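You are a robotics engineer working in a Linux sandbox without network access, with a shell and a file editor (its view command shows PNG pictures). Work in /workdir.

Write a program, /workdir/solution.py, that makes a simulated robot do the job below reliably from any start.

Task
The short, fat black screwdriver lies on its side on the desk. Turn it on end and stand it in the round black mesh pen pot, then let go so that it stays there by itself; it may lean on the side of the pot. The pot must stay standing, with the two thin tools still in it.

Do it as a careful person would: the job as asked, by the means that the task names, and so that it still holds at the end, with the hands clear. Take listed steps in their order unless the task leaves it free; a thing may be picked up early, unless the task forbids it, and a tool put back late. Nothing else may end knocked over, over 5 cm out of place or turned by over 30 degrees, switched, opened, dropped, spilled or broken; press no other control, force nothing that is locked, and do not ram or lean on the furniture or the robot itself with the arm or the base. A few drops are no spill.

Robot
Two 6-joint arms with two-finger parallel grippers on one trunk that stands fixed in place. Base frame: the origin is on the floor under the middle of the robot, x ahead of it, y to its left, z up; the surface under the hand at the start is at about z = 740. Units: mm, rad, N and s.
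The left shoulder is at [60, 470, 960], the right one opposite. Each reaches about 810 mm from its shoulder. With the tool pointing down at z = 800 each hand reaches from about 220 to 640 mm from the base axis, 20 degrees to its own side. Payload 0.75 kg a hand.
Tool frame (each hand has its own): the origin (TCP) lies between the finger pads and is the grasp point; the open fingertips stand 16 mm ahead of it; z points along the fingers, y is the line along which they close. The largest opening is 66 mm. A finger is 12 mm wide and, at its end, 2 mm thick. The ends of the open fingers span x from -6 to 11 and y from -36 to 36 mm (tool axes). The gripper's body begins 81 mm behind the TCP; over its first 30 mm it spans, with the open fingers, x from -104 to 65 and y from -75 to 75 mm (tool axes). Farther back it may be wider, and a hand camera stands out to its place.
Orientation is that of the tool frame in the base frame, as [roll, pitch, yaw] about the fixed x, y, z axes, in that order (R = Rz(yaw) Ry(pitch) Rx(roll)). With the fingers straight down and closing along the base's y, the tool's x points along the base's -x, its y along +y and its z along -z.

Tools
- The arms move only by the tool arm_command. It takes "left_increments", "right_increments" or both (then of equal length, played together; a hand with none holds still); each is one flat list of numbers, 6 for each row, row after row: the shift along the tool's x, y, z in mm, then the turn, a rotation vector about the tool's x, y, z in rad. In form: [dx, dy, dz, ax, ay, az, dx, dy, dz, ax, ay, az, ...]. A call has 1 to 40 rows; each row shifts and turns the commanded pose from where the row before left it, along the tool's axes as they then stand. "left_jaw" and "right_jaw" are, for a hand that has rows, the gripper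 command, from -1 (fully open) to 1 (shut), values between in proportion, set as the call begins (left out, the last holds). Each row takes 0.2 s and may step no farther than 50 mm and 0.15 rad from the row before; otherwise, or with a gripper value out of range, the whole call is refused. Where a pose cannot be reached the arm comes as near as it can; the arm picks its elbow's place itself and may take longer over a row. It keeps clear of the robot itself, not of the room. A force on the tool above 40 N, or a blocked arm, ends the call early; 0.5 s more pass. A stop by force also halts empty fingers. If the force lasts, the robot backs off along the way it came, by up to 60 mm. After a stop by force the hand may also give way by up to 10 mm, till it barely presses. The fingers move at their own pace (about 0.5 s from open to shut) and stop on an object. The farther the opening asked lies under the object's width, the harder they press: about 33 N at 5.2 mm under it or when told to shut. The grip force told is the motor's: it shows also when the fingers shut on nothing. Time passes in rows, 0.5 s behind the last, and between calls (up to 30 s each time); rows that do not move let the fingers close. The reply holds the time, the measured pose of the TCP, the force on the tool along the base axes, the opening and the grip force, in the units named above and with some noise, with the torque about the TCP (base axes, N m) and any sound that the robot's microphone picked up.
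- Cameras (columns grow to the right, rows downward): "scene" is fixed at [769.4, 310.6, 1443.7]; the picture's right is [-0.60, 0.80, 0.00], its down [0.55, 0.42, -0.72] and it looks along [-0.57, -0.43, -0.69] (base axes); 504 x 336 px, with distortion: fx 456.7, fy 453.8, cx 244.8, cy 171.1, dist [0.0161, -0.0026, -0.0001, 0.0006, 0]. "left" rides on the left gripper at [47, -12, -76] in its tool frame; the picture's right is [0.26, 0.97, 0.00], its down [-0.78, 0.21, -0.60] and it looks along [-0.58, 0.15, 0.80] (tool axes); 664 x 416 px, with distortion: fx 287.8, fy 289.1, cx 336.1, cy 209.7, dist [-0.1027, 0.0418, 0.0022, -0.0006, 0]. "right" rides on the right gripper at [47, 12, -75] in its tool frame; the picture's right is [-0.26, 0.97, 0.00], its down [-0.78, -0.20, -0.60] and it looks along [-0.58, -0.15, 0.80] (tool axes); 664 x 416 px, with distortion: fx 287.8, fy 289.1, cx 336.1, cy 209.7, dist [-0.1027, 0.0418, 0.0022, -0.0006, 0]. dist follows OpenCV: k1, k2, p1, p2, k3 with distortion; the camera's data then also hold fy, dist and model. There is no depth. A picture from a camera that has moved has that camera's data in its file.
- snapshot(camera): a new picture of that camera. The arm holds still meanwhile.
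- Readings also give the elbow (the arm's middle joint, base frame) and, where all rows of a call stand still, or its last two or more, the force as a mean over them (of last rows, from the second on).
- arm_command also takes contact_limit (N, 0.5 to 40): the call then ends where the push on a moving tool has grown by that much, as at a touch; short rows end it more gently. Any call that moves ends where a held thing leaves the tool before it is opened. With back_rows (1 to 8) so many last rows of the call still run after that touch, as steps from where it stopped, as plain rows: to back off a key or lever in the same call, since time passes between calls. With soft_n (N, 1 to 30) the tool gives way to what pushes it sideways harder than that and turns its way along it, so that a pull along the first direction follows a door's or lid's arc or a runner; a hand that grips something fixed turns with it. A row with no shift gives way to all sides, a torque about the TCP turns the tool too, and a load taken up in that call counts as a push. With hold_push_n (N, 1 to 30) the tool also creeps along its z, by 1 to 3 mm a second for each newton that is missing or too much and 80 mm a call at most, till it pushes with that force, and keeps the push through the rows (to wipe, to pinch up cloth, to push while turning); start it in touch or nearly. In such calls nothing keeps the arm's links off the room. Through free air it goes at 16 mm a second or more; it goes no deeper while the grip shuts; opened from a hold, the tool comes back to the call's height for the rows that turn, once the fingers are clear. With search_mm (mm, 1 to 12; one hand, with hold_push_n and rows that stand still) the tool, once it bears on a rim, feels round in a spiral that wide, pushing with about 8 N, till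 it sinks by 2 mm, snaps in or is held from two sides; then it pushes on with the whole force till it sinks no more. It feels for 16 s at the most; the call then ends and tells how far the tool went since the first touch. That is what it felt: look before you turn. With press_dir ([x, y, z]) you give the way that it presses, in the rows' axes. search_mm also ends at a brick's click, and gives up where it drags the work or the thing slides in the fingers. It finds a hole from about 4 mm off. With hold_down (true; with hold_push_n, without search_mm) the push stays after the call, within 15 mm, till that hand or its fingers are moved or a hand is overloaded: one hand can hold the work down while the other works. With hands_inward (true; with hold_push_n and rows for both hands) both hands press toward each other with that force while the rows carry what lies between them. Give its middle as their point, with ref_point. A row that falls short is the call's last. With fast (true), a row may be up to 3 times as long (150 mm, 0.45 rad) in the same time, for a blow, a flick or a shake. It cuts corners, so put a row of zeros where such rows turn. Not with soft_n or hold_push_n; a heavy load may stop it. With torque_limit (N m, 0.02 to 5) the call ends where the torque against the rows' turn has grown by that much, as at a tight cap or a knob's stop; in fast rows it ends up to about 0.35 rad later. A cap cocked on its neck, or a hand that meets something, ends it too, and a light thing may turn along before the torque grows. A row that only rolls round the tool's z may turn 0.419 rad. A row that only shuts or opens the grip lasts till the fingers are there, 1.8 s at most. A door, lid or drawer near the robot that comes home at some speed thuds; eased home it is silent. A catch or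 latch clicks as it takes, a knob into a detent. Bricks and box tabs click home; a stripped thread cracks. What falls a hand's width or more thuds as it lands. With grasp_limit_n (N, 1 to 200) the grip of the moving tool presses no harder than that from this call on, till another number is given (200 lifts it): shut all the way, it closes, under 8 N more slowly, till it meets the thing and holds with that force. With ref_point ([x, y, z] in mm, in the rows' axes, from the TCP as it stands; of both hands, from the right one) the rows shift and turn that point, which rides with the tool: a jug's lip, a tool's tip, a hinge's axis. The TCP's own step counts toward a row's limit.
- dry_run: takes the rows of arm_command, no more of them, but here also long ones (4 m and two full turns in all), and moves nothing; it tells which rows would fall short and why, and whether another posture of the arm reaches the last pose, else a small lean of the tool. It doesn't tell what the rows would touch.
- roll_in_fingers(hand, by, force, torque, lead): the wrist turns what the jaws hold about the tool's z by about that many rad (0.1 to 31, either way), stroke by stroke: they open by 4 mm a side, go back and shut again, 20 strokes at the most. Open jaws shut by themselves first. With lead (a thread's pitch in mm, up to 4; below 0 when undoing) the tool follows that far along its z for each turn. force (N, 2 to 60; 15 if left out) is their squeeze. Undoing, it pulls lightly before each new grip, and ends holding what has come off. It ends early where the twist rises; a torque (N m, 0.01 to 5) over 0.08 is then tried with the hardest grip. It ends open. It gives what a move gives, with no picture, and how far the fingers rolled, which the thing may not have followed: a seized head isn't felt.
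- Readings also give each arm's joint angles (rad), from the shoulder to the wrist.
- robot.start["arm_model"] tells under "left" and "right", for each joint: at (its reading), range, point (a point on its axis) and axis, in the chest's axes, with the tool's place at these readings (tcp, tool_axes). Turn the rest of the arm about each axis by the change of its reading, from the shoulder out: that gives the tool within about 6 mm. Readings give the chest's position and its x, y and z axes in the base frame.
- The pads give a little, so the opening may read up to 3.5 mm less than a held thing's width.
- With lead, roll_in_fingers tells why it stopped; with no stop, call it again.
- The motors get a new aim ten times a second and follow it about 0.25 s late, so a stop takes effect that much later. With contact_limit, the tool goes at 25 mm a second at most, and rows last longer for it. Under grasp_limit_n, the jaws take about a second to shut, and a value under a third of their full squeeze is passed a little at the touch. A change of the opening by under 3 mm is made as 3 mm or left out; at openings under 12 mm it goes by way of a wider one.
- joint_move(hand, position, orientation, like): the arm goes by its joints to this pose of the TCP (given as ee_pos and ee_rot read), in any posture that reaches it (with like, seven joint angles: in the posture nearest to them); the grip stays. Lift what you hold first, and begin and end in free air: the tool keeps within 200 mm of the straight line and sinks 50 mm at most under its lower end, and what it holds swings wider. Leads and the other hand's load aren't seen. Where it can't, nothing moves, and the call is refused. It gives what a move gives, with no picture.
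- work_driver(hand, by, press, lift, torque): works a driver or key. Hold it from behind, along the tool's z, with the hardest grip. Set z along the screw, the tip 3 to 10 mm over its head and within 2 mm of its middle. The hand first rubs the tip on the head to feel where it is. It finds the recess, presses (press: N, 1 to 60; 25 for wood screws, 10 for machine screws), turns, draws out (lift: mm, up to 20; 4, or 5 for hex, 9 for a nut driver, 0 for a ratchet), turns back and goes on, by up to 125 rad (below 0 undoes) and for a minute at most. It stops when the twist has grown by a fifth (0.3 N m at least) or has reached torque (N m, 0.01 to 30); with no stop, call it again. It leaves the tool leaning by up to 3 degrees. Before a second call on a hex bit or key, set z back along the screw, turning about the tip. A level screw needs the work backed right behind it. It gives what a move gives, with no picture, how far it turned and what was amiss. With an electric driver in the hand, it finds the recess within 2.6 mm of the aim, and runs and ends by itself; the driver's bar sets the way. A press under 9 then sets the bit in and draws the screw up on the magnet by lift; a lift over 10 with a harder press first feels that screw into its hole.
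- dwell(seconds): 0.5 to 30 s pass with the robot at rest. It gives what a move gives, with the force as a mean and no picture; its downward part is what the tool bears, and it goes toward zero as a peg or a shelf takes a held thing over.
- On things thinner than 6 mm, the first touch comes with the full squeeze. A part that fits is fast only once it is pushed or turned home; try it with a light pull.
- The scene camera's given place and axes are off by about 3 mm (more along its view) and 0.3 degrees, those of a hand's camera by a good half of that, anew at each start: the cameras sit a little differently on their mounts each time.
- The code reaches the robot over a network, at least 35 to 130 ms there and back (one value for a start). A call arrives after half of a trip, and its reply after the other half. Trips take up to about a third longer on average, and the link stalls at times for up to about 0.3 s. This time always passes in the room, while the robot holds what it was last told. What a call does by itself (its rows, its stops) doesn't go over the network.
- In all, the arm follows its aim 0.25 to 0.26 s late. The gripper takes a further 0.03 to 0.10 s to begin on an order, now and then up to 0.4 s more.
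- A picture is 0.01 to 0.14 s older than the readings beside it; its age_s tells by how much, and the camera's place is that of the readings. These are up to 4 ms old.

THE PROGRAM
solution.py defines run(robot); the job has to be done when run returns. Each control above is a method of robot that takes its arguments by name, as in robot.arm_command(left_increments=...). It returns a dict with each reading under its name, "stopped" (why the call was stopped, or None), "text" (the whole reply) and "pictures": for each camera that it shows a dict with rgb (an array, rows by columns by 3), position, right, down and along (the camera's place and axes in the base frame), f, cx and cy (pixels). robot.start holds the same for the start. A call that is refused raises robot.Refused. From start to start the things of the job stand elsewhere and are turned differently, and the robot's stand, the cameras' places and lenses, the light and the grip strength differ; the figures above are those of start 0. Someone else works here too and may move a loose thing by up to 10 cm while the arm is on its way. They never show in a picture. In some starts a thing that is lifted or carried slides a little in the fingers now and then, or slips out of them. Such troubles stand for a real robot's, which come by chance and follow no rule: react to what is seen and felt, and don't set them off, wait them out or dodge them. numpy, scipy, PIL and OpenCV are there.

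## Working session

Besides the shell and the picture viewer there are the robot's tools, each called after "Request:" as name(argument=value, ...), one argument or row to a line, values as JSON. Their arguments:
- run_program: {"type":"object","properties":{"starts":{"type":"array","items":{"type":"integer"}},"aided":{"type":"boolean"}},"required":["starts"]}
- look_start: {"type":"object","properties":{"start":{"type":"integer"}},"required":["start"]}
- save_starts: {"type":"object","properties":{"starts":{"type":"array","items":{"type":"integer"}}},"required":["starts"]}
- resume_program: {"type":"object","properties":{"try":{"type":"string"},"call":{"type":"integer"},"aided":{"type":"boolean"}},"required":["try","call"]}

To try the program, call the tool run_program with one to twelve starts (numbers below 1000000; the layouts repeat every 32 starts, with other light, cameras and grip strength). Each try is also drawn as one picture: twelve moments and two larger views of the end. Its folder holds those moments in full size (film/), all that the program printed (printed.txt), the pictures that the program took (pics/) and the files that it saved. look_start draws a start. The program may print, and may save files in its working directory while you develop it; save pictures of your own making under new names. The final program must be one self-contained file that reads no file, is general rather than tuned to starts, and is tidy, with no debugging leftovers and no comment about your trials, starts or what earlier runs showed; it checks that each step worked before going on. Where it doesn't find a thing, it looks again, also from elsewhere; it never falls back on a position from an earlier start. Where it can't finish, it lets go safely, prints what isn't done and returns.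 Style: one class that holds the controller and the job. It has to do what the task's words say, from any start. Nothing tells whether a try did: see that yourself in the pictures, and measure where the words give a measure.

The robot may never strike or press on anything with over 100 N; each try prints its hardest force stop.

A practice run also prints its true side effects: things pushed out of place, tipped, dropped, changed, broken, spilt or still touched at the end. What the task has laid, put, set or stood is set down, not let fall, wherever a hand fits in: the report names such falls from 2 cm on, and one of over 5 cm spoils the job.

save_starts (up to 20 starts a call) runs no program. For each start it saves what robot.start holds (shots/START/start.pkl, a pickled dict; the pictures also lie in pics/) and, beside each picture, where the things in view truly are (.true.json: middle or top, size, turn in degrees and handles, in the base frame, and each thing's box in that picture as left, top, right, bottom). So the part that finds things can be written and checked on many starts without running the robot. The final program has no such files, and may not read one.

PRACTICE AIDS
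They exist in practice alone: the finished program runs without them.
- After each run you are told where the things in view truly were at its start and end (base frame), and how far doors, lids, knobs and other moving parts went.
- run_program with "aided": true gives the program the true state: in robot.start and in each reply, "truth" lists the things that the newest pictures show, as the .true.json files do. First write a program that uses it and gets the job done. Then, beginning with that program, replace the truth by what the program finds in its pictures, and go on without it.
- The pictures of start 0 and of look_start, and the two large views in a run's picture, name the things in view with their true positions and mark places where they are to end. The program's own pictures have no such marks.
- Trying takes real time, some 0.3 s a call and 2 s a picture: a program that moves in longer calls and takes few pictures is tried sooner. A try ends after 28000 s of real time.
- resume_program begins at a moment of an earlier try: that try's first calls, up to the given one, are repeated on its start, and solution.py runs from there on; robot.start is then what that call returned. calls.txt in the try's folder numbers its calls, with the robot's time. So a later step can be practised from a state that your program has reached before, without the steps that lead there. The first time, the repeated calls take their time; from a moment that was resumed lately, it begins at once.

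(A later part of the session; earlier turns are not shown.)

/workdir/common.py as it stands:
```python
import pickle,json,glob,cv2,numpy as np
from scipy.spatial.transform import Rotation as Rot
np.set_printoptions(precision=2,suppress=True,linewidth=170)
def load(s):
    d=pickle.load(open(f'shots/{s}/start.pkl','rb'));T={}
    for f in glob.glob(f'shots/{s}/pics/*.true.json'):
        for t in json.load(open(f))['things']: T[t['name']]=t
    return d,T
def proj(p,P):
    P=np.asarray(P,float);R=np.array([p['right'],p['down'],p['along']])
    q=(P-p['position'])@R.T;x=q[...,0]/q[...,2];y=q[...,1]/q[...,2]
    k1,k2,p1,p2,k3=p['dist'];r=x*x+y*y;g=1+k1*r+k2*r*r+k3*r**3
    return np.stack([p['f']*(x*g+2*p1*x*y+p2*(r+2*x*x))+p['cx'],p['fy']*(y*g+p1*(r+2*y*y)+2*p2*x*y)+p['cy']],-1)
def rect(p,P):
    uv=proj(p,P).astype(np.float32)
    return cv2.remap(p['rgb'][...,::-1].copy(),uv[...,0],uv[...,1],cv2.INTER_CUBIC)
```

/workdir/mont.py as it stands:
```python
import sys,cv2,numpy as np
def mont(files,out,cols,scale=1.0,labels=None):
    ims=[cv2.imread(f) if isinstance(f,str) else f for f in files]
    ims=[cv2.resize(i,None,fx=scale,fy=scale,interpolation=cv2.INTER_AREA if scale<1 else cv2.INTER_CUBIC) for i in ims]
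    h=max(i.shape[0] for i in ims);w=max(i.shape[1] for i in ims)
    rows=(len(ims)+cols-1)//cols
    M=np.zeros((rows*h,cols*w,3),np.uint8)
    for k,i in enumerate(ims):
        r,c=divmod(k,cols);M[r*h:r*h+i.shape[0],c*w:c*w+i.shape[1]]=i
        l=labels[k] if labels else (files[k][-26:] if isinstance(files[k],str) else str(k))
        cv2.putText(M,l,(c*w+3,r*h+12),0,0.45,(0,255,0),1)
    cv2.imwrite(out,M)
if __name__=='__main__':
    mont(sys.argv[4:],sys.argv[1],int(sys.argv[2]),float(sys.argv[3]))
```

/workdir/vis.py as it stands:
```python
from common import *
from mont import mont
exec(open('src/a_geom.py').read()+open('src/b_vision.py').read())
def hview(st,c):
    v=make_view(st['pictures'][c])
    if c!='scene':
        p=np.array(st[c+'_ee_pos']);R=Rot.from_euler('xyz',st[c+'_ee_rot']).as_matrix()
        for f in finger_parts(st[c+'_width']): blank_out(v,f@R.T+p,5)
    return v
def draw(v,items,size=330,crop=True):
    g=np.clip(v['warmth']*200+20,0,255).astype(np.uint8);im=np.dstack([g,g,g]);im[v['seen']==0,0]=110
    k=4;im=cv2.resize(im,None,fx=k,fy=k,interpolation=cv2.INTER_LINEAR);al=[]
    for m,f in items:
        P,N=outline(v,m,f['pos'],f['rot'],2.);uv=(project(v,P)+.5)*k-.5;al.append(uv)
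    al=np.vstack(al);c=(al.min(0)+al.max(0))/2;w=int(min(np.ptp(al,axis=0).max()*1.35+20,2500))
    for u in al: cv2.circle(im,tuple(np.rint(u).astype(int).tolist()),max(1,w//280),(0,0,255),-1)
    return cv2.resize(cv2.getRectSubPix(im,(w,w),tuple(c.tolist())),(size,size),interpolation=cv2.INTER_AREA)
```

```bash
cd /workdir && ./lg 10 4 | sed -n '/jaws left 0.0/,$p' | head -75 | cut -c1-140
```

```text
 jaws left 0.0 30.9 33.2
 jaws right 60.0 59.8 0.0
 hold left [4 -2.2 16.3] [15.6 -0.9 74.3]
 move r t63.3 6 [404.9 -163.2 875.6] err [-0.2 1.5 -2.2] 0.3 F [7.6 4.6 -7.3] w 59.8
 [18] TRUE drv [373.1 -95.5 830.6] tilt 55 pot [430 50] 0
 #20 track check_hold left[18] drv [366.8 -102.9 833.5] az -68 el -57 m 0.98 s 0.63 d [0.8 -1.4 -1.1]
 hold left [4.2 -0.8 18] [15.5 -0.8 74.5]
 move r t64.6 3 [403.6 -233.5 897.5] err [-1.3 -0.3 1.9] 0.5 F [12.1 4.2 -6.4] w 59.8
 travel r t68.1 15 [291.7 -329.6 1034.4] err [1.7 -0.5 4.4] 1.5 F [9.6 5.8 3.6] w 59.8
 [19] TRUE drv [372.1 -96.3 829.6] tilt 55 pot [430 50] 0
 #21 search spot_pot scene[19] pot [609.5 379.7 838.1] az -87 el 90 m 0.35 s 1.00 
 travel l t71.5 13 [334.3 27.1 965.5] err [0.2 -0.9 -3] 0.7 F [11.3 -20.4 0.7] w 30.9
 [20] TRUE drv [336.1 31.8 946.3] tilt 82 pot [430 50] 0
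 #22 track check_hold left[20] drv [333.2 25.6 946.9] az -135 el -90 m 0.84 s 0.65 d [-1 -0.6 -0.1]
 hold left [4.4 -2 18] [15.2 -0.9 74.8]
 #23 search spot_pot left[20] pot [425.6 41.7 845] az 147 el 88 m 0.63 s 0.84 
 SURVEY toward 100 across 172
 move l t74.3 10 [421.9 44.9 974] err [-0.7 -0.5 4.5] 0.6 F [-17.3 16.8 -7.8] w 30.9
 move l t75.0 1 [422.8 44.2 971.3] err [0.2 -1.2 1.8] 0.6 F [3.1 -4.3 6.2] w 30.9
 [21] TRUE drv [-8 -3 932] tilt 85 pot [430 50] 0 [-11 9 803] [11 -8 803]
 #24 track check_hold left[21] drv [422.2 41.8 952.3] az -23 el -88 m 0.92 s 0.63 d [0.1 -1.1 -0.4]
 hold left [3.5 -2.1 18.8] [16.2 -1.4 73.8]
 #25 track see_pot_below left[21] pot [428.3 45.9 843.4] az 137 el 87 m 0.97 s 0.44 d [2.7 4.1 -1.6]
 move l t76.8 5 [426.6 52.1 925.3] err [0 1.4 -0] 0.3 F [2.4 -3.3 5.9] w 30.9
 [22] TRUE drv [-4 4 886] tilt 85 pot [430 50] 0 [-11 9 803] [11 -8 803]
 #26 track check_hold left[22] drv [425.9 49.1 906.3] az -7 el -89 m 0.89 s 0.64 d [-0.1 -0.3 -0]
 hold left [3.3 -2.2 18.9] [17.8 -1.6 72.1]
 #27 track see_pot_below left[22] pot [427.6 46.5 841.9] az 135 el 87 m 0.92 s 0.51 d [-0.7 0.7 -1.5]
 move l t78.0 3 [426.4 51.9 898.8] err [-0.3 0.4 0] 0.1 F [2.6 -3.4 5.4] w 30.9
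 [23] TRUE drv [-4 3 859] tilt 86 pot [430 50] 0 [-11 9 803] [11 -8 803]
 #28 track check_hold left[23] drv [426.2 48.2 880.1] az -33 el -87 m 0.83 s 0.64 d [0.3 -0.1 0.2]
 hold left [3.1 -1.9 18.7] [18.4 -1.3 71.5]
 #29 track see_pot_below left[23] pot [427.1 46.7 841.8] az 135 el 87 m 0.86 s 0.54 d [-0.5 0.2 -0.1]
 move l t80.2 7 [427.5 50.2 867.8] err [0.4 -0.7 -0.6] 0.4 F [2.4 -3.5 5.7] w 30.6
 [24] TRUE drv [-3 3 830] tilt 85 pot [430 50] 0 [-11 9 803] [11 -8 803]
 move l t81.4 3 [414.1 52.2 861.3] err [-2.1 -0.2 -6.7] 0.7 F [16.3 -16.6 -4.4] w 30.6
 move l t82.3 2 [414.7 52.6 865.8] err [-1.5 0.2 -2.2] 0.2 F [12.2 -12.7 -6.8] w 30.6
 move l t83.1 1 [415.7 54.6 867.4] err [-0.5 2.2 -0.6] 0.6 F [1.2 -0.8 -8.9] w 30.6
 [25] TRUE drv [-13 4 830] tilt 84 pot [427 53] 0 [-14 9 803] [9 -9 803]
 move l t84.7 5 [438.8 48.3 877.9] err [0.8 -1.1 9.1] 0.9 F [-16.0 14.8 -1.3] w 30.6
 move l t85.7 2 [439.3 48.8 871] err [1.3 -0.6 2.2] 0.6 F [-3.4 1.4 4.9] w 30.6
 move l t86.4 1 [439.2 50.9 866.2] err [1.2 1.5 -2.6] 0.4 F [-7.5 7.9 1.4] w 30.6
 [26] TRUE drv [11 2 830] tilt 84 pot [427 53] 0 [-4 8 802] [22 -3 805]
 move l t87.7 3 [427 50.3 862.2] err [-0.1 -0.6 -6.2] 0.8 F [17.7 -17.6 -4.7] w 30.3
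 move l t88.6 2 [425.8 50.6 867.4] err [-1.3 -0.3 -1] 0.5 F [17.0 -16.2 -5.0] w 30.3
 [27] TRUE drv [-2 1 836] tilt 84 pot [427 53] 0 [-4 8 802] [22 -3 805]
 [28] TRUE drv [-2 1 836] tilt 84 pot [427 53] 0 [-4 8 802] [22 -3 805]
 #30 track check_hold left[28] drv [425.4 48.3 856.1] az 32 el -89 m 0.78 s 0.58 d [-0.2 1.7 7.3]
 hold left [2 -1.4 11.3] [21.2 -2.5 68.6]
 #31 track see_pot_below left[28] pot [423.2 49.2 842.2] az 139 el 88 m 0.67 s 0.59 d [-3.8 2.5 0.5]
 move l t90.0 3 [423.4 51.3 856.3] err [0.1 -0.6 0.8] 0.3 F [16.6 -15.6 -5.2] w 30.3
 [29] TRUE drv [-4 1 826] tilt 86 pot [427 53] 0 [-4 8 802] [22 -3 805]
 lower l t90.8 1 [423.4 51.9 854.7] err [-0.1 0.7 2.4] 0.4 F [5.0 -4.7 1.7] w 29.9
 lower l t91.5 1 [422.1 51 853.4] err [-1.4 -0.2 2.7] 0.5 F [-13.7 13.9 0.1] w 29.9
 lower l t92.3 1 [424.2 51.5 850.3] err [0.6 0.4 0.9] 0.3 F [-12.6 13.2 2.4] w 29.9
 lower l t93.1 1 [425 50.3 847.6] err [1.3 -0.8 1.3] 0.3 F [-12.7 12.0 2.5] w 29.9
 lower l t93.9 1 [425.5 48.4 846.7] err [1.8 -2.6 3.2] 0.9 F [2.4 -2.7 7.8] w 29.9
 lower l t94.7 1 [424.7 48.7 846.2] err [0.9 -2.3 3.6] 0.7 F [6.9 -7.5 8.0] w 29.9
 lower l t95.4 1 [419.6 53.5 843.5] err [-4.9 4.6 -9.5] 1.4 F [-3.3 1.9 -6.8] w 29.9
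 [30] TRUE drv [-9 0 815] tilt 84 pot [427 56] 0 [-9 11 802] [6 -8 801]
GAP 17.1 [418.0 56.0 815.0]
 move l t96.8 4 [422.8 54.2 855] err [-0.4 2.2 -6.5] 1.2 F [5.8 -8.2 -8.0] w 29.9
 move l t97.8 2 [424.7 51.8 861.2] err [1.5 -0.2 -0.3] 0.0 F [9.2 -9.2 -6.6] w 29.9
 [31] TRUE drv [-2 -3 832] tilt 86 pot [426 57] 0 [-8 12 802] [9 -8 802]
 move l t99.2 4 [411.4 52.8 863.4] err [2.1 -1.2 2.3] 0.2 F [16.0 -15.8 -5.0] w 29.9
 move l t100.0 1 [409.3 54.2 861.5] err [-0 0.2 0.4] 0.3 F [16.2 -15.2 -3.8] w 29.9
 [32] TRUE drv [-17 -1 833] tilt 86 pot [426 57] 0 [-9 12 802] [7 -8 801]
 move l t101.8 6 [434.5 50.2 867.1] err [-2.5 0.1 5.2] 0.3 F [-15.4 14.8 -0.2] w 29.9
 move l t102.8 2 [438.7 49 863.9] err [1.7 -1.1 2] 0.8 F [-9.4 8.1 2.3] w 29.9
 move l t103.5 1 [436.9 50.4 861.2] err [-0.1 0.3 -0.7] 0.3 F [-7.5 6.3 -0.3] w 29.9
 [33] TRUE drv [7 -2 832] tilt 86 pot [429 55] 0 [-9 13 802] [19 -6 804]
 move l t104.7 3 [423.1 52.6 854.4] err [-0.1 0.6 -7.1] 0.9 F [17.4 -15.5 -4.6] w 29.9
 move l t105.7 2 [422.2 51.4 860.9] err [-1 -0.6 -0.6] 0.4 F [16.3 -16.5 -5.5] w 29.9
 [34] TRUE drv [-8 -2 832] tilt 86 pot [429 55] 0 [-9 13 802] [7 -8 801]
 [35] TRUE drv [-8 -2 832] tilt 86 pot [429 55] 0 [-9 13 802] [7 -8 801]
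```

```bash
cd /workdir && for s in 0 6 7; do echo == $s; ./lg 10 $s | sed -n '/SURVEY/,/jaws left/p' | grep -E "TRUE|SURVEY|lower|GAP" | cut -c1-120; done
```

```text
== 0
 SURVEY toward 100 across 172
 [15] TRUE drv [-4 2 930] tilt 85 pot [480 100] 0 [-11 9 803] [11 -8 803]
 [16] TRUE drv [-3 4 887] tilt 84 pot [480 100] 0 [-11 9 803] [11 -8 803]
 [17] TRUE drv [-3 0 860] tilt 83 pot [480 100] 0 [-11 9 803] [11 -8 803]
 [18] TRUE drv [-4 1 830] tilt 84 pot [480 100] 0 [-11 9 803] [11 -8 803]
 [19] TRUE drv [-15 2 829] tilt 84 pot [480 100] 0 [-18 8 803] [10 -8 803]
 [20] TRUE drv [8 1 830] tilt 84 pot [480 100] 0 [-18 8 803] [18 -7 804]
 [21] TRUE drv [-5 0 831] tilt 84 pot [480 100] 0 [-18 8 803] [7 -9 802]
 [22] TRUE drv [-5 0 831] tilt 84 pot [480 100] 0 [-18 8 803] [7 -9 802]
 [23] TRUE drv [-3 2 829] tilt 86 pot [480 100] 0 [-18 8 803] [7 -9 802]
 lower l t85.3 1 [478.2 114.7 861.5] err [0.8 -0.4 2.7] 0.5 F [6.7 -4.7 3.5] w 30.2
 lower l t86.0 1 [477.1 114.5 860.7] err [-0.3 -0.6 3.2] 0.5 F [-0.5 -0.6 4.5] w 30.2
 lower l t86.8 1 [476.6 115.1 854.8] err [-0.8 -0.1 -1.9] 0.3 F [-9.3 7.6 1.6] w 30.2
 lower l t87.6 1 [478.8 114.7 852.3] err [1.4 -0.7 1.5] 0.2 F [4.0 -2.4 5.4] w 30.2
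 lower l t88.3 1 [477.9 115.9 848.5] err [0.5 0.4 0.2] 0.3 F [2.6 -2.4 5.3] w 30.2
 lower l t89.1 1 [476 115.4 843.9] err [-1.3 -0.3 -0.6] 0.5 F [-1.7 0.9 3.8] w 30.2
 lower l t89.9 1 [477.7 115.1 842.2] err [0.4 -0.8 2.3] 0.2 F [3.7 -2.4 5.7] w 30.2
 lower l t90.6 1 [478 115.2 840] err [0.7 -0.8 1.8] 0.5 F [5.0 -4.0 7.8] w 30.2
 lower l t91.4 1 [477.8 115.5 839.5] err [0.5 -0.6 3.5] 0.4 F [-13.7 8.0 6.4] w 30.2
 lower l t92.1 1 [477.7 118.1 841] err [-0.1 2.8 -4.2] 0.9 F [-10.0 7.5 -4.2] w 30.2
 [24] TRUE drv [-2 5 807] tilt 86 pot [479 101] 0 [-16 9 804] [9 -11 802]
GAP 8.0 [477.0 106.0 807.0]
== 6
 SURVEY toward 95 across 168
 [15] TRUE drv [-5 -9 931] tilt 84 pot [380 100] 0 [-11 9 803] [11 -8 803]
 [16] TRUE drv [-1 2 886] tilt 83 pot [380 100] 0 [-11 9 803] [11 -8 803]
 [17] TRUE drv [-3 2 859] tilt 84 pot [380 100] 0 [-11 9 803] [11 -8 803]
 [18] TRUE drv [-3 1 830] tilt 84 pot [380 100] 0 [-11 9 803] [11 -8 803]
 [19] TRUE drv [-13 2 828] tilt 84 pot [379 101] 0 [-15 8 803] [10 -8 803]
 [20] TRUE drv [10 -4 831] tilt 84 pot [380 101] 0 [-16 7 803] [20 -5 805]
 [21] TRUE drv [-4 -1 828] tilt 84 pot [380 101] 0 [-16 7 803] [8 -9 802]
 [22] TRUE drv [-4 -1 828] tilt 84 pot [380 101] 0 [-16 7 803] [8 -9 802]
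 [23] TRUE drv [-3 -1 824] tilt 84 pot [380 101] 0 [-16 7 803] [8 -9 802]
 lower l t79.6 1 [380 99.8 858.4] err [-1 0.7 -0.5] 0.5 F [-0.4 0.4 4.7] w 30.6
 lower l t80.5 1 [381.3 97.8 855] err [0.1 -1.3 0.6] 0.7 F [0.1 -1.2 5.3] w 30.6
 lower l t81.3 1 [380.9 100.3 849.7] err [-0.4 1.2 -1.3] 0.4 F [-10.0 8.6 0.9] w 30.6
 lower l t82.1 1 [382.3 99.6 847] err [0.8 0.5 1.3] 0.3 F [-4.2 5.2 4.9] w 30.6
 lower l t82.9 1 [382.4 97.2 844.4] err [0.8 -1.9 1.4] 0.4 F [2.7 -0.7 5.6] w 30.6
 lower l t83.7 1 [382.9 97.4 842.6] err [1.2 -1.7 2.2] 0.8 F [8.1 -6.2 9.6] w 30.6
 lower l t84.5 1 [382.8 98.2 842.1] err [1 -0.9 3.5] 0.7 F [3.0 -3.6 6.4] w 30.6
 lower l t85.3 1 [382 100.9 835.8] err [0.2 1.8 -2.3] 0.7 F [2.9 -1.9 4.5] w 30.6
 lower l t86.2 1 [381.1 100.2 834.2] err [-1 1.1 2.4] 0.3 F [3.3 -2.4 12.8] w 30.6
 lower l t87.0 1 [382 97.2 831.5] err [-0.1 -1.9 1.3] 0.6 F [-3.1 3.5 10.1] w 30.6
 lower l t87.9 1 [382 96.9 831.2] err [-0.2 -2.2 3.7] 0.6 F [-10.2 7.9 12.9] w 30.6
 lower l t88.7 1 [380.4 100.6 831.7] err [-1.4 3.7 -4.8] 1.2 F [-8.0 8.2 -2.6] w 30.6
 [24] TRUE drv [-2 4 793] tilt 83 pot [379 99] 0 [-20 9 804] [6 -15 803]
GAP -2.9 [377.0 103.0 793.0]
== 7
 SURVEY toward 95 across 168
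 [15] TRUE drv [-6 -5 934] tilt 85 pot [380 150] 0 [-11 8 803] [11 -8 803]
 [16] TRUE drv [-2 2 886] tilt 84 pot [380 150] 0 [-11 8 803] [11 -8 803]
 [17] TRUE drv [-3 2 861] tilt 84 pot [380 150] 0 [-11 8 803] [11 -8 803]
 [18] TRUE drv [-4 3 830] tilt 84 pot [380 150] 0 [-11 8 803] [11 -8 803]
 [19] TRUE drv [-14 3 829] tilt 84 pot [379 151] 0 [-16 6 803] [11 -9 803]
 [20] TRUE drv [8 -2 832] tilt 84 pot [379 151] 0 [-16 6 803] [18 -6 803]
 [21] TRUE drv [-1 -1 829] tilt 84 pot [379 151] 0 [-16 6 803] [9 -9 802]
 [22] TRUE drv [-1 -1 828] tilt 84 pot [379 151] 0 [-16 6 803] [9 -9 802]
 [23] TRUE drv [-5 0 825] tilt 84 pot [379 151] 0 [-16 6 803] [8 -9 801]
 lower l t70.4 1 [377.8 150.1 857] err [-0.1 -0 1.7] 0.2 F [3.7 -2.6 5.3] w 30.8
 lower l t71.1 1 [378.1 150.2 852.8] err [0.1 -0 -0.2] 0.3 F [2.0 -1.4 5.6] w 30.8
 lower l t71.9 1 [378.5 151.1 847.9] err [0.4 0.7 -0.9] 0.4 F [-2.3 0.2 5.0] w 30.8
 lower l t72.7 1 [380.5 149.7 846.6] err [2.3 -0.8 2.7] 0.6 F [2.4 -0.3 7.7] w 30.8
 lower l t73.4 1 [380.6 149.7 845.6] err [2.4 -0.9 3] 0.7 F [7.4 -1.3 14.0] w 30.8
 lower l t74.2 1 [377 149.1 841.2] err [-1.3 -1.5 -0.4] 0.9 F [2.1 -0.8 8.1] w 30.8
 lower l t74.9 1 [377.4 149.2 840.2] err [-1 -1.6 2.9] 0.3 F [1.2 -2.0 10.5] w 30.8
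 lower l t75.7 1 [378 154.2 832.3] err [-0.4 3.4 -4] 0.7 F [3.0 -1.9 4.5] w 30.8
 lower l t76.5 1 [377.6 151.7 827.4] err [-1 0.6 -0.8] 0.5 F [1.0 -1.1 5.7] w 30.8
 lower l t77.2 1 [378.7 148.6 826.4] err [-0.1 -2.7 3] 0.5 F [5.4 -4.0 14.3] w 30.8
 lower l t78.0 1 [379.1 148.4 826.3] err [0.3 -2.9 3.8] 0.8 F [5.1 -6.9 16.9] w 30.8
 lower l t78.7 1 [378.2 152.4 826.6] err [-0.8 4.1 -3.8] 0.7 F [-7.9 5.9 -1.2] w 30.8
 [24] TRUE drv [-2 2 792] tilt 83 pot [377 152] 0 [-18 7 804] [11 -16 803]
GAP -2.8 [375.0 154.0 792.0]
```

```bash
cd /workdir && python3 - <<'E'
from vis import *
d,T=load(0)
for n in ('pen pot','fibreglass brush','pin vice','stubby screwdriver'): print({k:v for k,v in T[n].items() if k!='box'})
L=pickle.load(open('runs/010_start4/log.pkl','rb'))
ims=[]
for i,x0 in ((20,300),(22,215),(23,215),(24,215),(26,215),(29,215),(30,215),(37,215)):
    c,s=L[i]; ims.append(np.ascontiguousarray(np.array(s['pictures'][c]['rgb'],np.uint8)[:200,x0:x0+270,::-1]))
mont([np.uint8(255*(i/255.)**.7) for i in ims],'pics/m.png',4,1.7)
E
```

```text
{'name': 'pen pot', 'centre': [480.0, 100.0, 789.0], 'size': [80.0, 80.0, 98.0], 'yaw': 90.0, 'tilt': 0, 'foot_top_z': [740.0, 838.0]}
{'name': 'fibreglass brush', 'centre': [469.0, 109.0, 803.0], 'size': [8.0, 8.0, 134.0], 'yaw': 90.0, 'tilt': 31, 'foot_top_z': [744.0, 862.0]}
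{'name': 'pin vice', 'centre': [491.0, 92.0, 803.0], 'size': [8.0, 8.0, 134.0], 'yaw': 90.0, 'tilt': 31, 'foot_top_z': [744.0, 862.0]}
{'name': 'stubby screwdriver', 'centre': [351.0, -127.0, 756.0], 'size': [95.0, 36.0, 33.0], 'yaw': 8.0, 'tilt': 0, 'foot_top_z': [740.0, 773.0], 'handles': [[325.0, -131.0, 756.0]]}
```

View /workdir/pics/m.png

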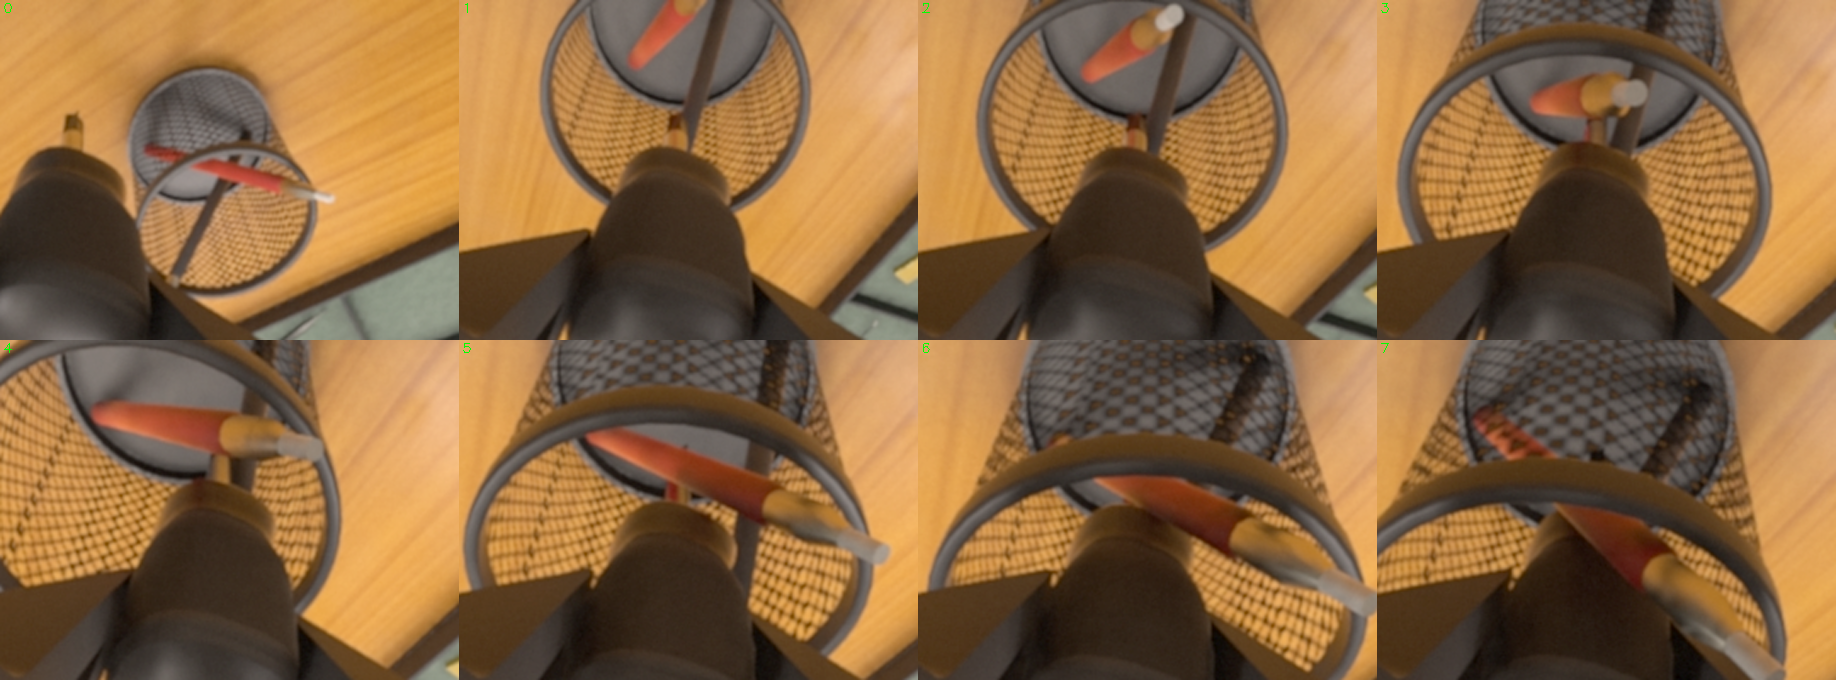

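```bash
cd /workdir && cat > t9.py <<'E'
import numpy as np
from scipy.optimize import differential_evolution
np.set_printoptions(precision=1,suppress=True)
t=np.linspace(-63,63,64)[:,None]
red=np.array([-11,8.5,60])+t*[0,np.sin(np.radians(31)),np.cos(np.radians(31))];blk=red*[-1,-1,1]
S=np.arange(0,96,1.);Rr=np.interp(S,[0,4,41.5,42.5,45,48,57,64,75,88,95],[1,3,3,10,12.7,13.5,14,16,17,17,10])
def parts(v):
    tip=np.array([v[0],v[1],0]);top=np.array([v[2],v[3],95.]);a=(top-tip)/np.linalg.norm(top-tip)
    out=[]
    for rod in (red,blk):
        s=(rod-tip)@a;r=np.linalg.norm(rod-tip-s[:,None]*a,axis=1)
        d=np.hypot(s[:,None]-S,np.maximum(r[:,None]-Rr,0))+np.minimum(r[:,None]-Rr,0)*(abs(s[:,None]-S)<1)
        out+= [d[:,:41].min()-4,d[:,41:].min()-4]
    out.append((38-np.linalg.norm((tip+S[:,None]*a)[:,:2],axis=1)-Rr).min())
    return np.array(out)
for lim in (0.01,8,16,24):
  for w in (1,0):
    f=lambda v:-(parts([v[0],v[1],v[0]+v[2],v[1]+v[3]])+np.array([1,0,1,0,0])*(0 if w else 5)).min()
    r=differential_evolution(f,[(-30,30),(-10,33),(-lim,lim),(-lim,lim)],seed=1,maxiter=60,tol=1e-3)
    v=r.x;print(lim,w,'tip',v[:2],'top',v[:2]+v[2:],parts([v[0],v[1],v[0]+v[2],v[1]+v[3]]))
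for v in ([0,0,0,0],[2,12,10,14],[0,18,12,14],[2,22,12,12],[4,16,4,16],[2,24,8,10]): print(v,parts(v))
E
python3 t9.py
```

```text
0.01 1 tip [16.5 15.2] top [16.5 15.2] [25.   6.6 -1.4 -1.4 -1.4]
0.01 0 tip [ 9.7 18.5] top [ 9.7 18.5] [21.2 -0.3 -5.3  0.6  0.1]
8 1 tip [19.2 22.1] top [11.3 14.1] [26.3  2.9  0.2  0.2  0.2]
8 0 tip [14.  23.2] top [10.  15.2] [24.1  0.8 -4.1  0.8  0.8]
16 1 tip [ 2.4 28.3] top [14.  12.4] [21.9  1.4  1.4  1.4  1.4]
16 0 tip [ 4.1 28.3] top [13.4 12.4] [22.4  1.4  0.   1.4  1.4]
24 1 tip [-2.3 32.8] top [16.6  9.3] [22.4  1.8  6.6  1.8  1.8]
24 0 tip [-2.4 33. ] top [16.7  9.2] [22.4  1.8  6.8  1.8  1.8]
[0, 0, 0, 0] [ 4.5 -6.3  4.5 -6.3 21. ]
[2, 12, 10, 14] [14.7 -1.6 -0.2 -3.2  4.3]
[0, 18, 12, 14] [16.7 -0.7  1.6 -1.4  2.9]
[2, 22, 12, 12] [18.5 -0.2  0.6 -0.9  3.7]
[4, 16, 4, 16] [15.7 -5.7  0.  -0.2  4.5]
[2, 24, 8, 10] [17.8 -3.1  1.4 -0.4  6.1]
```

```bash
cd /workdir && ./lg 10 8 | sed -n '/jaws right 0.0/,/jaws left 0.0/p' | grep -v "EXTRA\|hold " | cut -c1-135 | head -42; echo; ./lg 10 3 | grep -v "EXTRA\|hold \|search" | cut -c1-135 | head -36; python3 - <<'E'
from common import *
from collections import Counter
print(Counter(tuple(load(s)[1]['pen pot']['centre'][:2]) for s in range(32)))
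E
```

```text
 jaws right 0.0 34.5 30.9
 move r t17.9 5 [407.7 -1.9 798.9] err [-1.2 -1.4 -5.6] 0.8 F [1.4 2.5 0.5] w 0.0
Setback: the right arm stopped: stopped in row 5 (right hand): the held thing left the tool; the commanded pose is now the measured one
 jaws right 44.0 43.8 0.0
 move r t22.6 5 [409.9 -12 848] err [-1.9 -0.8 -9.9] 1.0 F [-3.1 -3.8 -8.7] w 43.8
 move r t23.4 1 [412.6 -10.2 862.6] err [0.8 1 4.7] 0.7 F [14.7 17.3 -2.6] w 43.8
 [6] TRUE drv [400.5 -1.1 756] tilt 0 pot [380 150] 0
 #7 search spot_pot scene[6] pot [381.9 145.7 838.9] az -142 el 90 m 0.74 s 1.00 
 #8 search spot_driver scene[6] drv [403.3 -5.8 755.4] az -11 el -6 m 1.00 s 1.00 
PLAN ('right' (0 0 0))
 jaws right 60.0 59.8 0.0
 travel r t27.4 4 [376.6 -15.7 899.1] err [0.7 -0.8 -3.3] 0.2 F [0.7 -0.9 -8.2] w 59.8
 [7] TRUE drv [400.5 -1.1 756] tilt 0 pot [380 150] 0
 #9 search spot_driver right[7] drv [401.5 4.8 753.6] az -12 el -5 m 0.89 s 1.00 
 [8] TRUE drv [400.5 -1.1 756] tilt 0 pot [380 150] 0
 #10 search spot_pot scene[8] pot [381.9 145.7 838.9] az -144 el 90 m 0.74 s 1.00 
 move r t29.4 4 [396.2 7.4 828] err [1.5 1.1 7.4] 0.7 F [-17.9 -23.6 -0.3] w 59.8
 move r t30.2 1 [395.1 7.6 819.8] err [0.4 1.3 -0.8] 0.4 F [-7.9 -11.8 1.4] w 59.8
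 [9] TRUE drv [345.7 -21.1 756] tilt 0 pot [380 150] 0
 #11 track pick_up right[9] drv [395.5 -6.4 758.5] az -16 el -5 m 0.19 s 1.00 d [-6 -11.2 5]
Setback: the screwdriver is not under the hand
 move r t33.7 6 [379.1 -14.1 873.8] err [-2.2 -1.9 -5.6] 0.5 F [6.5 9.3 -4.3] w 59.8
 [10] TRUE drv [345.7 -21.1 756] tilt 0 pot [380 150] 0
 #12 search spot_pot scene[10] pot [382 145.7 838.9] az -151 el 90 m 0.74 s 1.00 
 #13 search spot_driver scene[10] drv [348.9 -26.1 755.4] az -10 el -5 m 0.83 s 1.00 
PLAN ('right' (12 0 0))
 jaws right 60.0 59.8 0.1
 travel r t37.2 4 [361.2 -26.7 904.4] err [0.5 1.4 1.2] 0.7 F [6.8 10.6 -4.7] w 59.8
 [11] TRUE drv [345.7 -21.1 756] tilt 0 pot [380 150] 0
 #14 search spot_driver right[11] drv [347.4 -15.4 749.9] az -12 el -4 m 1.00 s 1.00 
 [12] TRUE drv [345.7 -21.1 756] tilt 0 pot [380 150] 0
 #15 search spot_pot scene[12] pot [382 145.8 838.9] az -142 el 90 m 0.74 s 1.00 
 move r t39.5 5 [357.5 -16.4 824] err [3.2 0.5 7.1] 0.6 F [5.0 5.3 5.2] w 59.8
 move r t40.2 1 [353.6 -16.8 816.1] err [-0.7 0.1 -0.8] 0.2 F [5.1 5.4 5.9] w 59.8
 [13] TRUE drv [345.7 -21.1 756] tilt 0 pot [380 150] 0
 #16 track pick_up right[13] drv [345 -16.4 749.7] az -12 el -4 m 1.00 s 1.00 d [-2.4 -1 -0.2]
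 move r t41.5 3 [349.3 -18.1 784.4] err [-0.7 -0.7 -0] 0.3 F [3.9 4.6 5.4] w 59.8
 [14] TRUE drv [345.7 -21.1 756] tilt 0 pot [380 150] 0
 #17 track pick_up right[14] drv [344.3 -16.4 750.1] az -12 el -4 m 1.00 s 1.00 d [-0.6 -0 0.3]
 move r t43.3 5 [346.9 -16.9 755] err [-0.8 0.2 -1.5] 0.2 F [9.9 9.4 7.1] w 59.4
 [15] TRUE drv [345.7 -21.1 756] tilt 0 pot [380 150] 0
 #18 track pick_up right[15] drv [343.7 -16.5 750.6] az -12 el -5 m 0.99 s 1.00 d [-0.7 -0.1 0.5]

 [0] TRUE drv [444.5 -18.9 756] tilt 0 pot [430 100] 0
PLAN ('right' (0 -16 0))
 travel l t3.1 8 [290.9 330.6 1030.7] err [0.9 1.6 0.7] 0.4 F [11.9 -8.0 5.5] w 66.0
 jaws right 60.0 60.0 0.1
 travel r t10.0 25 [452.3 -66.8 896] err [-1.3 -0.5 -4.4] 0.6 F [-15.5 -13.8 -0.1] w 60.0
 [1] TRUE drv [444.5 -18.9 756] tilt 0 pot [430 100] 0
 [2] TRUE drv [444.5 -18.9 756] tilt 0 pot [430 100] 0
 move r t12.7 5 [450.5 -41 814.8] err [-0 0.7 0] 0.2 F [-13.4 -12.9 3.4] w 60.0
 [3] TRUE drv [481.5 23 756.2] tilt 1 pot [430 100] 0
 #4 track pick_up right[3] drv [446.2 -21.4 746.7] az 172 el -6 m 0.00 s 1.00 d [0 0 0]
Setback: the screwdriver is not under the hand
 move r t15.9 5 [449.6 -58.6 866.1] err [1.3 -1.6 -6.2] 0.7 F [17.1 16.7 -4.2] w 60.0
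 [4] TRUE drv [481.5 23.8 756] tilt 0 pot [430 100] 0
PLAN ('right' (-10 -24 0))
 jaws right 60.0 60.0 0.1
 travel r t19.7 5 [501.6 -51.2 895.2] err [-0.3 -0.2 5.4] 0.2 F [-20.6 -14.4 -0.8] w 60.0
 [5] TRUE drv [481.5 23.8 756] tilt 0 pot [430 100] 0
 [6] TRUE drv [481.5 23.8 756] tilt 0 pot [430 100] 0
 move r t22.4 5 [491.4 -10.2 810.7] err [-1.4 1.2 1.1] 0.2 F [-21.2 -19.2 3.2] w 60.0
 [7] TRUE drv [481.5 23.8 756] tilt 0 pot [430 100] 0
 #9 track pick_up right[7] drv [480.8 23.7 747.2] az 165 el -8 m 0.81 s 1.00 d [-0.8 2.4 2]
 move r t23.7 3 [485.6 6.3 783] err [0 0.5 -0.5] 0.3 F [-20.8 -20.4 4.8] w 60.0
 [8] TRUE drv [481.5 23.8 756] tilt 0 pot [430 100] 0
 #10 track pick_up right[8] drv [480.6 24 748.2] az 165 el -8 m 0.83 s 1.00 d [-0.2 0.3 1]
 move r t25.3 5 [482.9 18.8 764.8] err [3.4 -0.1 4.8] 0.7 F [-27.3 -26.5 8.9] w 60.4
 move r t26.1 1 [482.8 19 764.8] err [3.3 0.1 4.8] 0.5 F [7.5 2.0 9.5] w 60.6
 move r t26.9 1 [482.5 18.6 764.7] err [3 -0.3 4.7] 0.8 F [20.7 13.2 11.0] w 60.1
 [9] TRUE drv [481.5 23.8 756] tilt 0 pot [430 100] 0
 #11 track pick_up right[9] drv [481.2 24.3 748.5] az 165 el -8 m 0.77 s 1.00 d [0.6 0.2 0.3]
 move r t27.9 2 [482.4 18.9 764.8] err [2.3 -0.2 4.5] 0.8 F [-19.6 -23.6 15.3] w 60.0
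 move r t28.9 2 [482.9 18.8 764.6] err [2.8 -0.3 4.3] 0.4 F [17.1 7.6 19.8] w 60.1
 move r t29.8 2 [482.9 18.6 764.6] err [2.8 -0.5 4.3] 0.8 F [20.0 8.1 21.3] w 59.8
Setback: the right arm stopped: stopped in row 1 (right hand): the force on the tool passed its limit at 40 N (the readings are from af
 move r t33.9 6 [480.2 -12.2 808.5] err [-1.3 -2.8 -8.6] 1.0 F [25.1 21.9 -6.8] w 52.4
 [10] TRUE drv [479.7 23 756] tilt 0 pot [430 100] 0
 travel r t40.5 25 [287.7 -328.1 1040.3] err [-2.3 0.9 10.3] 1.6 F [11.2 7.5 3.7] w 52.4
Counter({(380.0, 100.0): 9, (430.0, 100.0): 7, (380.0, 50.0): 5, (380.0, 150.0): 4, (430.0, 150.0): 3, (480.0, 100.0): 2, (430.0, 50.0): 1, (330.0, 100.0): 1})
```

```bash
cd /workdir && ./lg 10 8 | grep -v "EXTRA\|hold " | grep -B7 -A4 -m2 "left arm stopped" | cut -c1-135; ./lg 10 8 | grep -B2 "left arm stopped" | grep "move\|travel"; echo; ./lg 10 3 | grep -v "EXTRA\|hold \|search" | grep -B3 "passed its"| grep move | cut -c1-135 | tail -9;  ./lg 10 3 | grep -B6 -A6 "jaws right 0.0" | cut -c1-135; python3 - <<'E'
import pickle
L=pickle.load(open('runs/010_start8/log.pkl','rb'))
print(L[0][1]['chest position'])
E
```

```text
 #30 track hand_over left[26] drv [309.4 -177.9 853.5] az -93 el -64 m 0.98 s 1.00 d [-0.5 0.5 0.7]
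 move l t87.2 5 [311.1 -170.2 874.8] err [1.3 -1.2 3.4] 0.4 F [-5.3 16.4 2.1] w 54.0
 move l t88.1 1 [309.9 -169.8 868.7] err [0.1 -0.8 -2.7] 0.1 F [2.6 -2.1 -2.9] w 54.0
 move l t88.9 1 [308.8 -167.9 868.3] err [-1 1.1 -3.1] 0.8 F [-4.0 11.9 -5.3] w 54.0
 [27] TRUE drv [307.2 -179.3 852.2] tilt 57 pot [380 150] 0
 #31 track hand_over left[27] drv [310.1 -177.8 854] az -95 el -64 m 0.94 s 1.00 d [0.6 0 0.4]
 move l t90.0 2 [309.4 -169.4 873.9] err [-1.3 -0.3 2] 0.4 F [-12.7 32.5 -0.9] w 54.0
Setback: the left arm stopped: stopped in row 1 (left hand): the force on the tool passed its limit at 40 N (the readings are from afte
 jaws left 44.0 43.8 0.1
 move l t95.2 6 [308.1 -163.6 874] err [12.3 -28.3 -50.5] 0.2 F [-11.8 31.5 -2.0] w 43.8
Setback: the left arm stopped: stopped in row 3 (left hand): the force on the tool passed its limit at 40 N (the readings are from afte
 move l t97.9 6 [304.5 -159.9 875.6] err [10.9 -24.4 -50.7] 0.4 F [-11.3 29.1 -1.6] w 43.8
Setback: the left arm stopped: stopped in row 3 (left hand): the force on the tool passed its limit at 40 N (the readings are from afte
 move l t100.6 6 [299.8 -154.7 876.2] err [9.1 -19.8 -53] 0.4 F [-5.3 14.4 1.5] w 43.8
Setback: the left arm stopped: stopped in row 3 (left hand): the force on the tool passed its limit at 40 N (the readings are from afte
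 move l t90.0 2 [309.4 -169.4 873.9] err [-1.3 -0.3 2] 0.4 F [-12.7 32.5 -0.9] w 54.0
 move l t95.2 6 [308.1 -163.6 874] err [12.3 -28.3 -50.5] 0.2 F [-11.8 31.5 -2.0] w 43.8
 move l t97.9 6 [304.5 -159.9 875.6] err [10.9 -24.4 -50.7] 0.4 F [-11.3 29.1 -1.6] w 43.8
 move l t100.6 6 [299.8 -154.7 876.2] err [9.1 -19.8 -53] 0.4 F [-5.3 14.4 1.5] w 43.8
 move l t103.4 6 [295.9 -149.8 886.5] err [8.6 -18.7 -46.1] 0.5 F [-10.8 27.2 -1.7] w 43.8

 move r t27.9 2 [482.4 18.9 764.8] err [2.3 -0.2 4.5] 0.8 F [-19.6 -23.6 15.3] w 60.0
 move r t28.9 2 [482.9 18.8 764.6] err [2.8 -0.3 4.3] 0.4 F [17.1 7.6 19.8] w 60.1
 move r t29.8 2 [482.9 18.6 764.6] err [2.8 -0.5 4.3] 0.8 F [20.0 8.1 21.3] w 59.8
 move r t59.8 2 [480.9 18.5 765.2] err [1.8 -0.7 4.7] 0.1 F [-7.4 -6.7 1.0] w 60.6
 move r t85.0 5 [480.3 16.6 764.7] err [1.9 -2.6 4.7] 0.2 F [-26.5 -25.6 8.6] w 60.3
 move r t86.0 1 [480.8 17.8 765] err [2.4 -1.4 5] 0.4 F [-16.6 -15.6 0.1] w 59.8
 move r t113.1 2 [481.7 18.5 764.5] err [2.8 -0.4 4] 0.5 F [-0.6 -7.6 18.6] w 59.8
 move r t113.8 1 [481.6 18.6 764.6] err [2.7 -0.3 4.1] 0.5 F [-20.2 -25.3 19.4] w 60.0
 move r t115.1 1 [481.2 18.8 764.7] err [2.3 -0.1 4.2] 0.3 F [-8.6 -8.7 2.4] w 59.8
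 move r t142.3 2 [483.1 18.1 764.6] err [4.1 -1.1 4.2] 1.0 F [23.0 14.3 8.6] w 59.7
 EXTRA 143.3 {'stops so far': '4 the hardest at 40 N'}
 move r t143.3 2 [483.1 18.3 764.6] err [4.1 -0.9 4.2] 0.4 F [-16.2 -25.3 18.6] w 60.0
 EXTRA 144.2 {'stops so far': '4 the hardest at 40 N'}
 move r t144.2 2 [483 18 764.5] err [4 -1.2 4.1] 0.6 F [18.5 4.6 17.5] w 59.7
 EXTRA 145.6 {'stops so far': '4 the hardest at 40 N'}
 jaws right 0.0 35.5 20.9
 hold right [4.2 0.4 10.8] [-72.1 3.3 17.6]
 EXTRA 147.2 {'stops so far': '4 the hardest at 40 N'}
 move r t147.2 5 [445.6 10.9 773.1] err [-18.5 2.2 -31.1] 3.5 F [25.1 22.1 -7.8] w 35.5
 EXTRA 148.5 {'stops so far': '4 the hardest at 40 N'}
 move r t148.5 4 [463.5 6.8 802.9] err [-0.6 -1.9 -1.3] 0.4 F [-1.7 -1.7 -9.1] w 35.5
 [37] TRUE drv [464.5 11.8 799.2] tilt 1 pot [430 100] 0
[-0.1, -0.0, 959.9]
```

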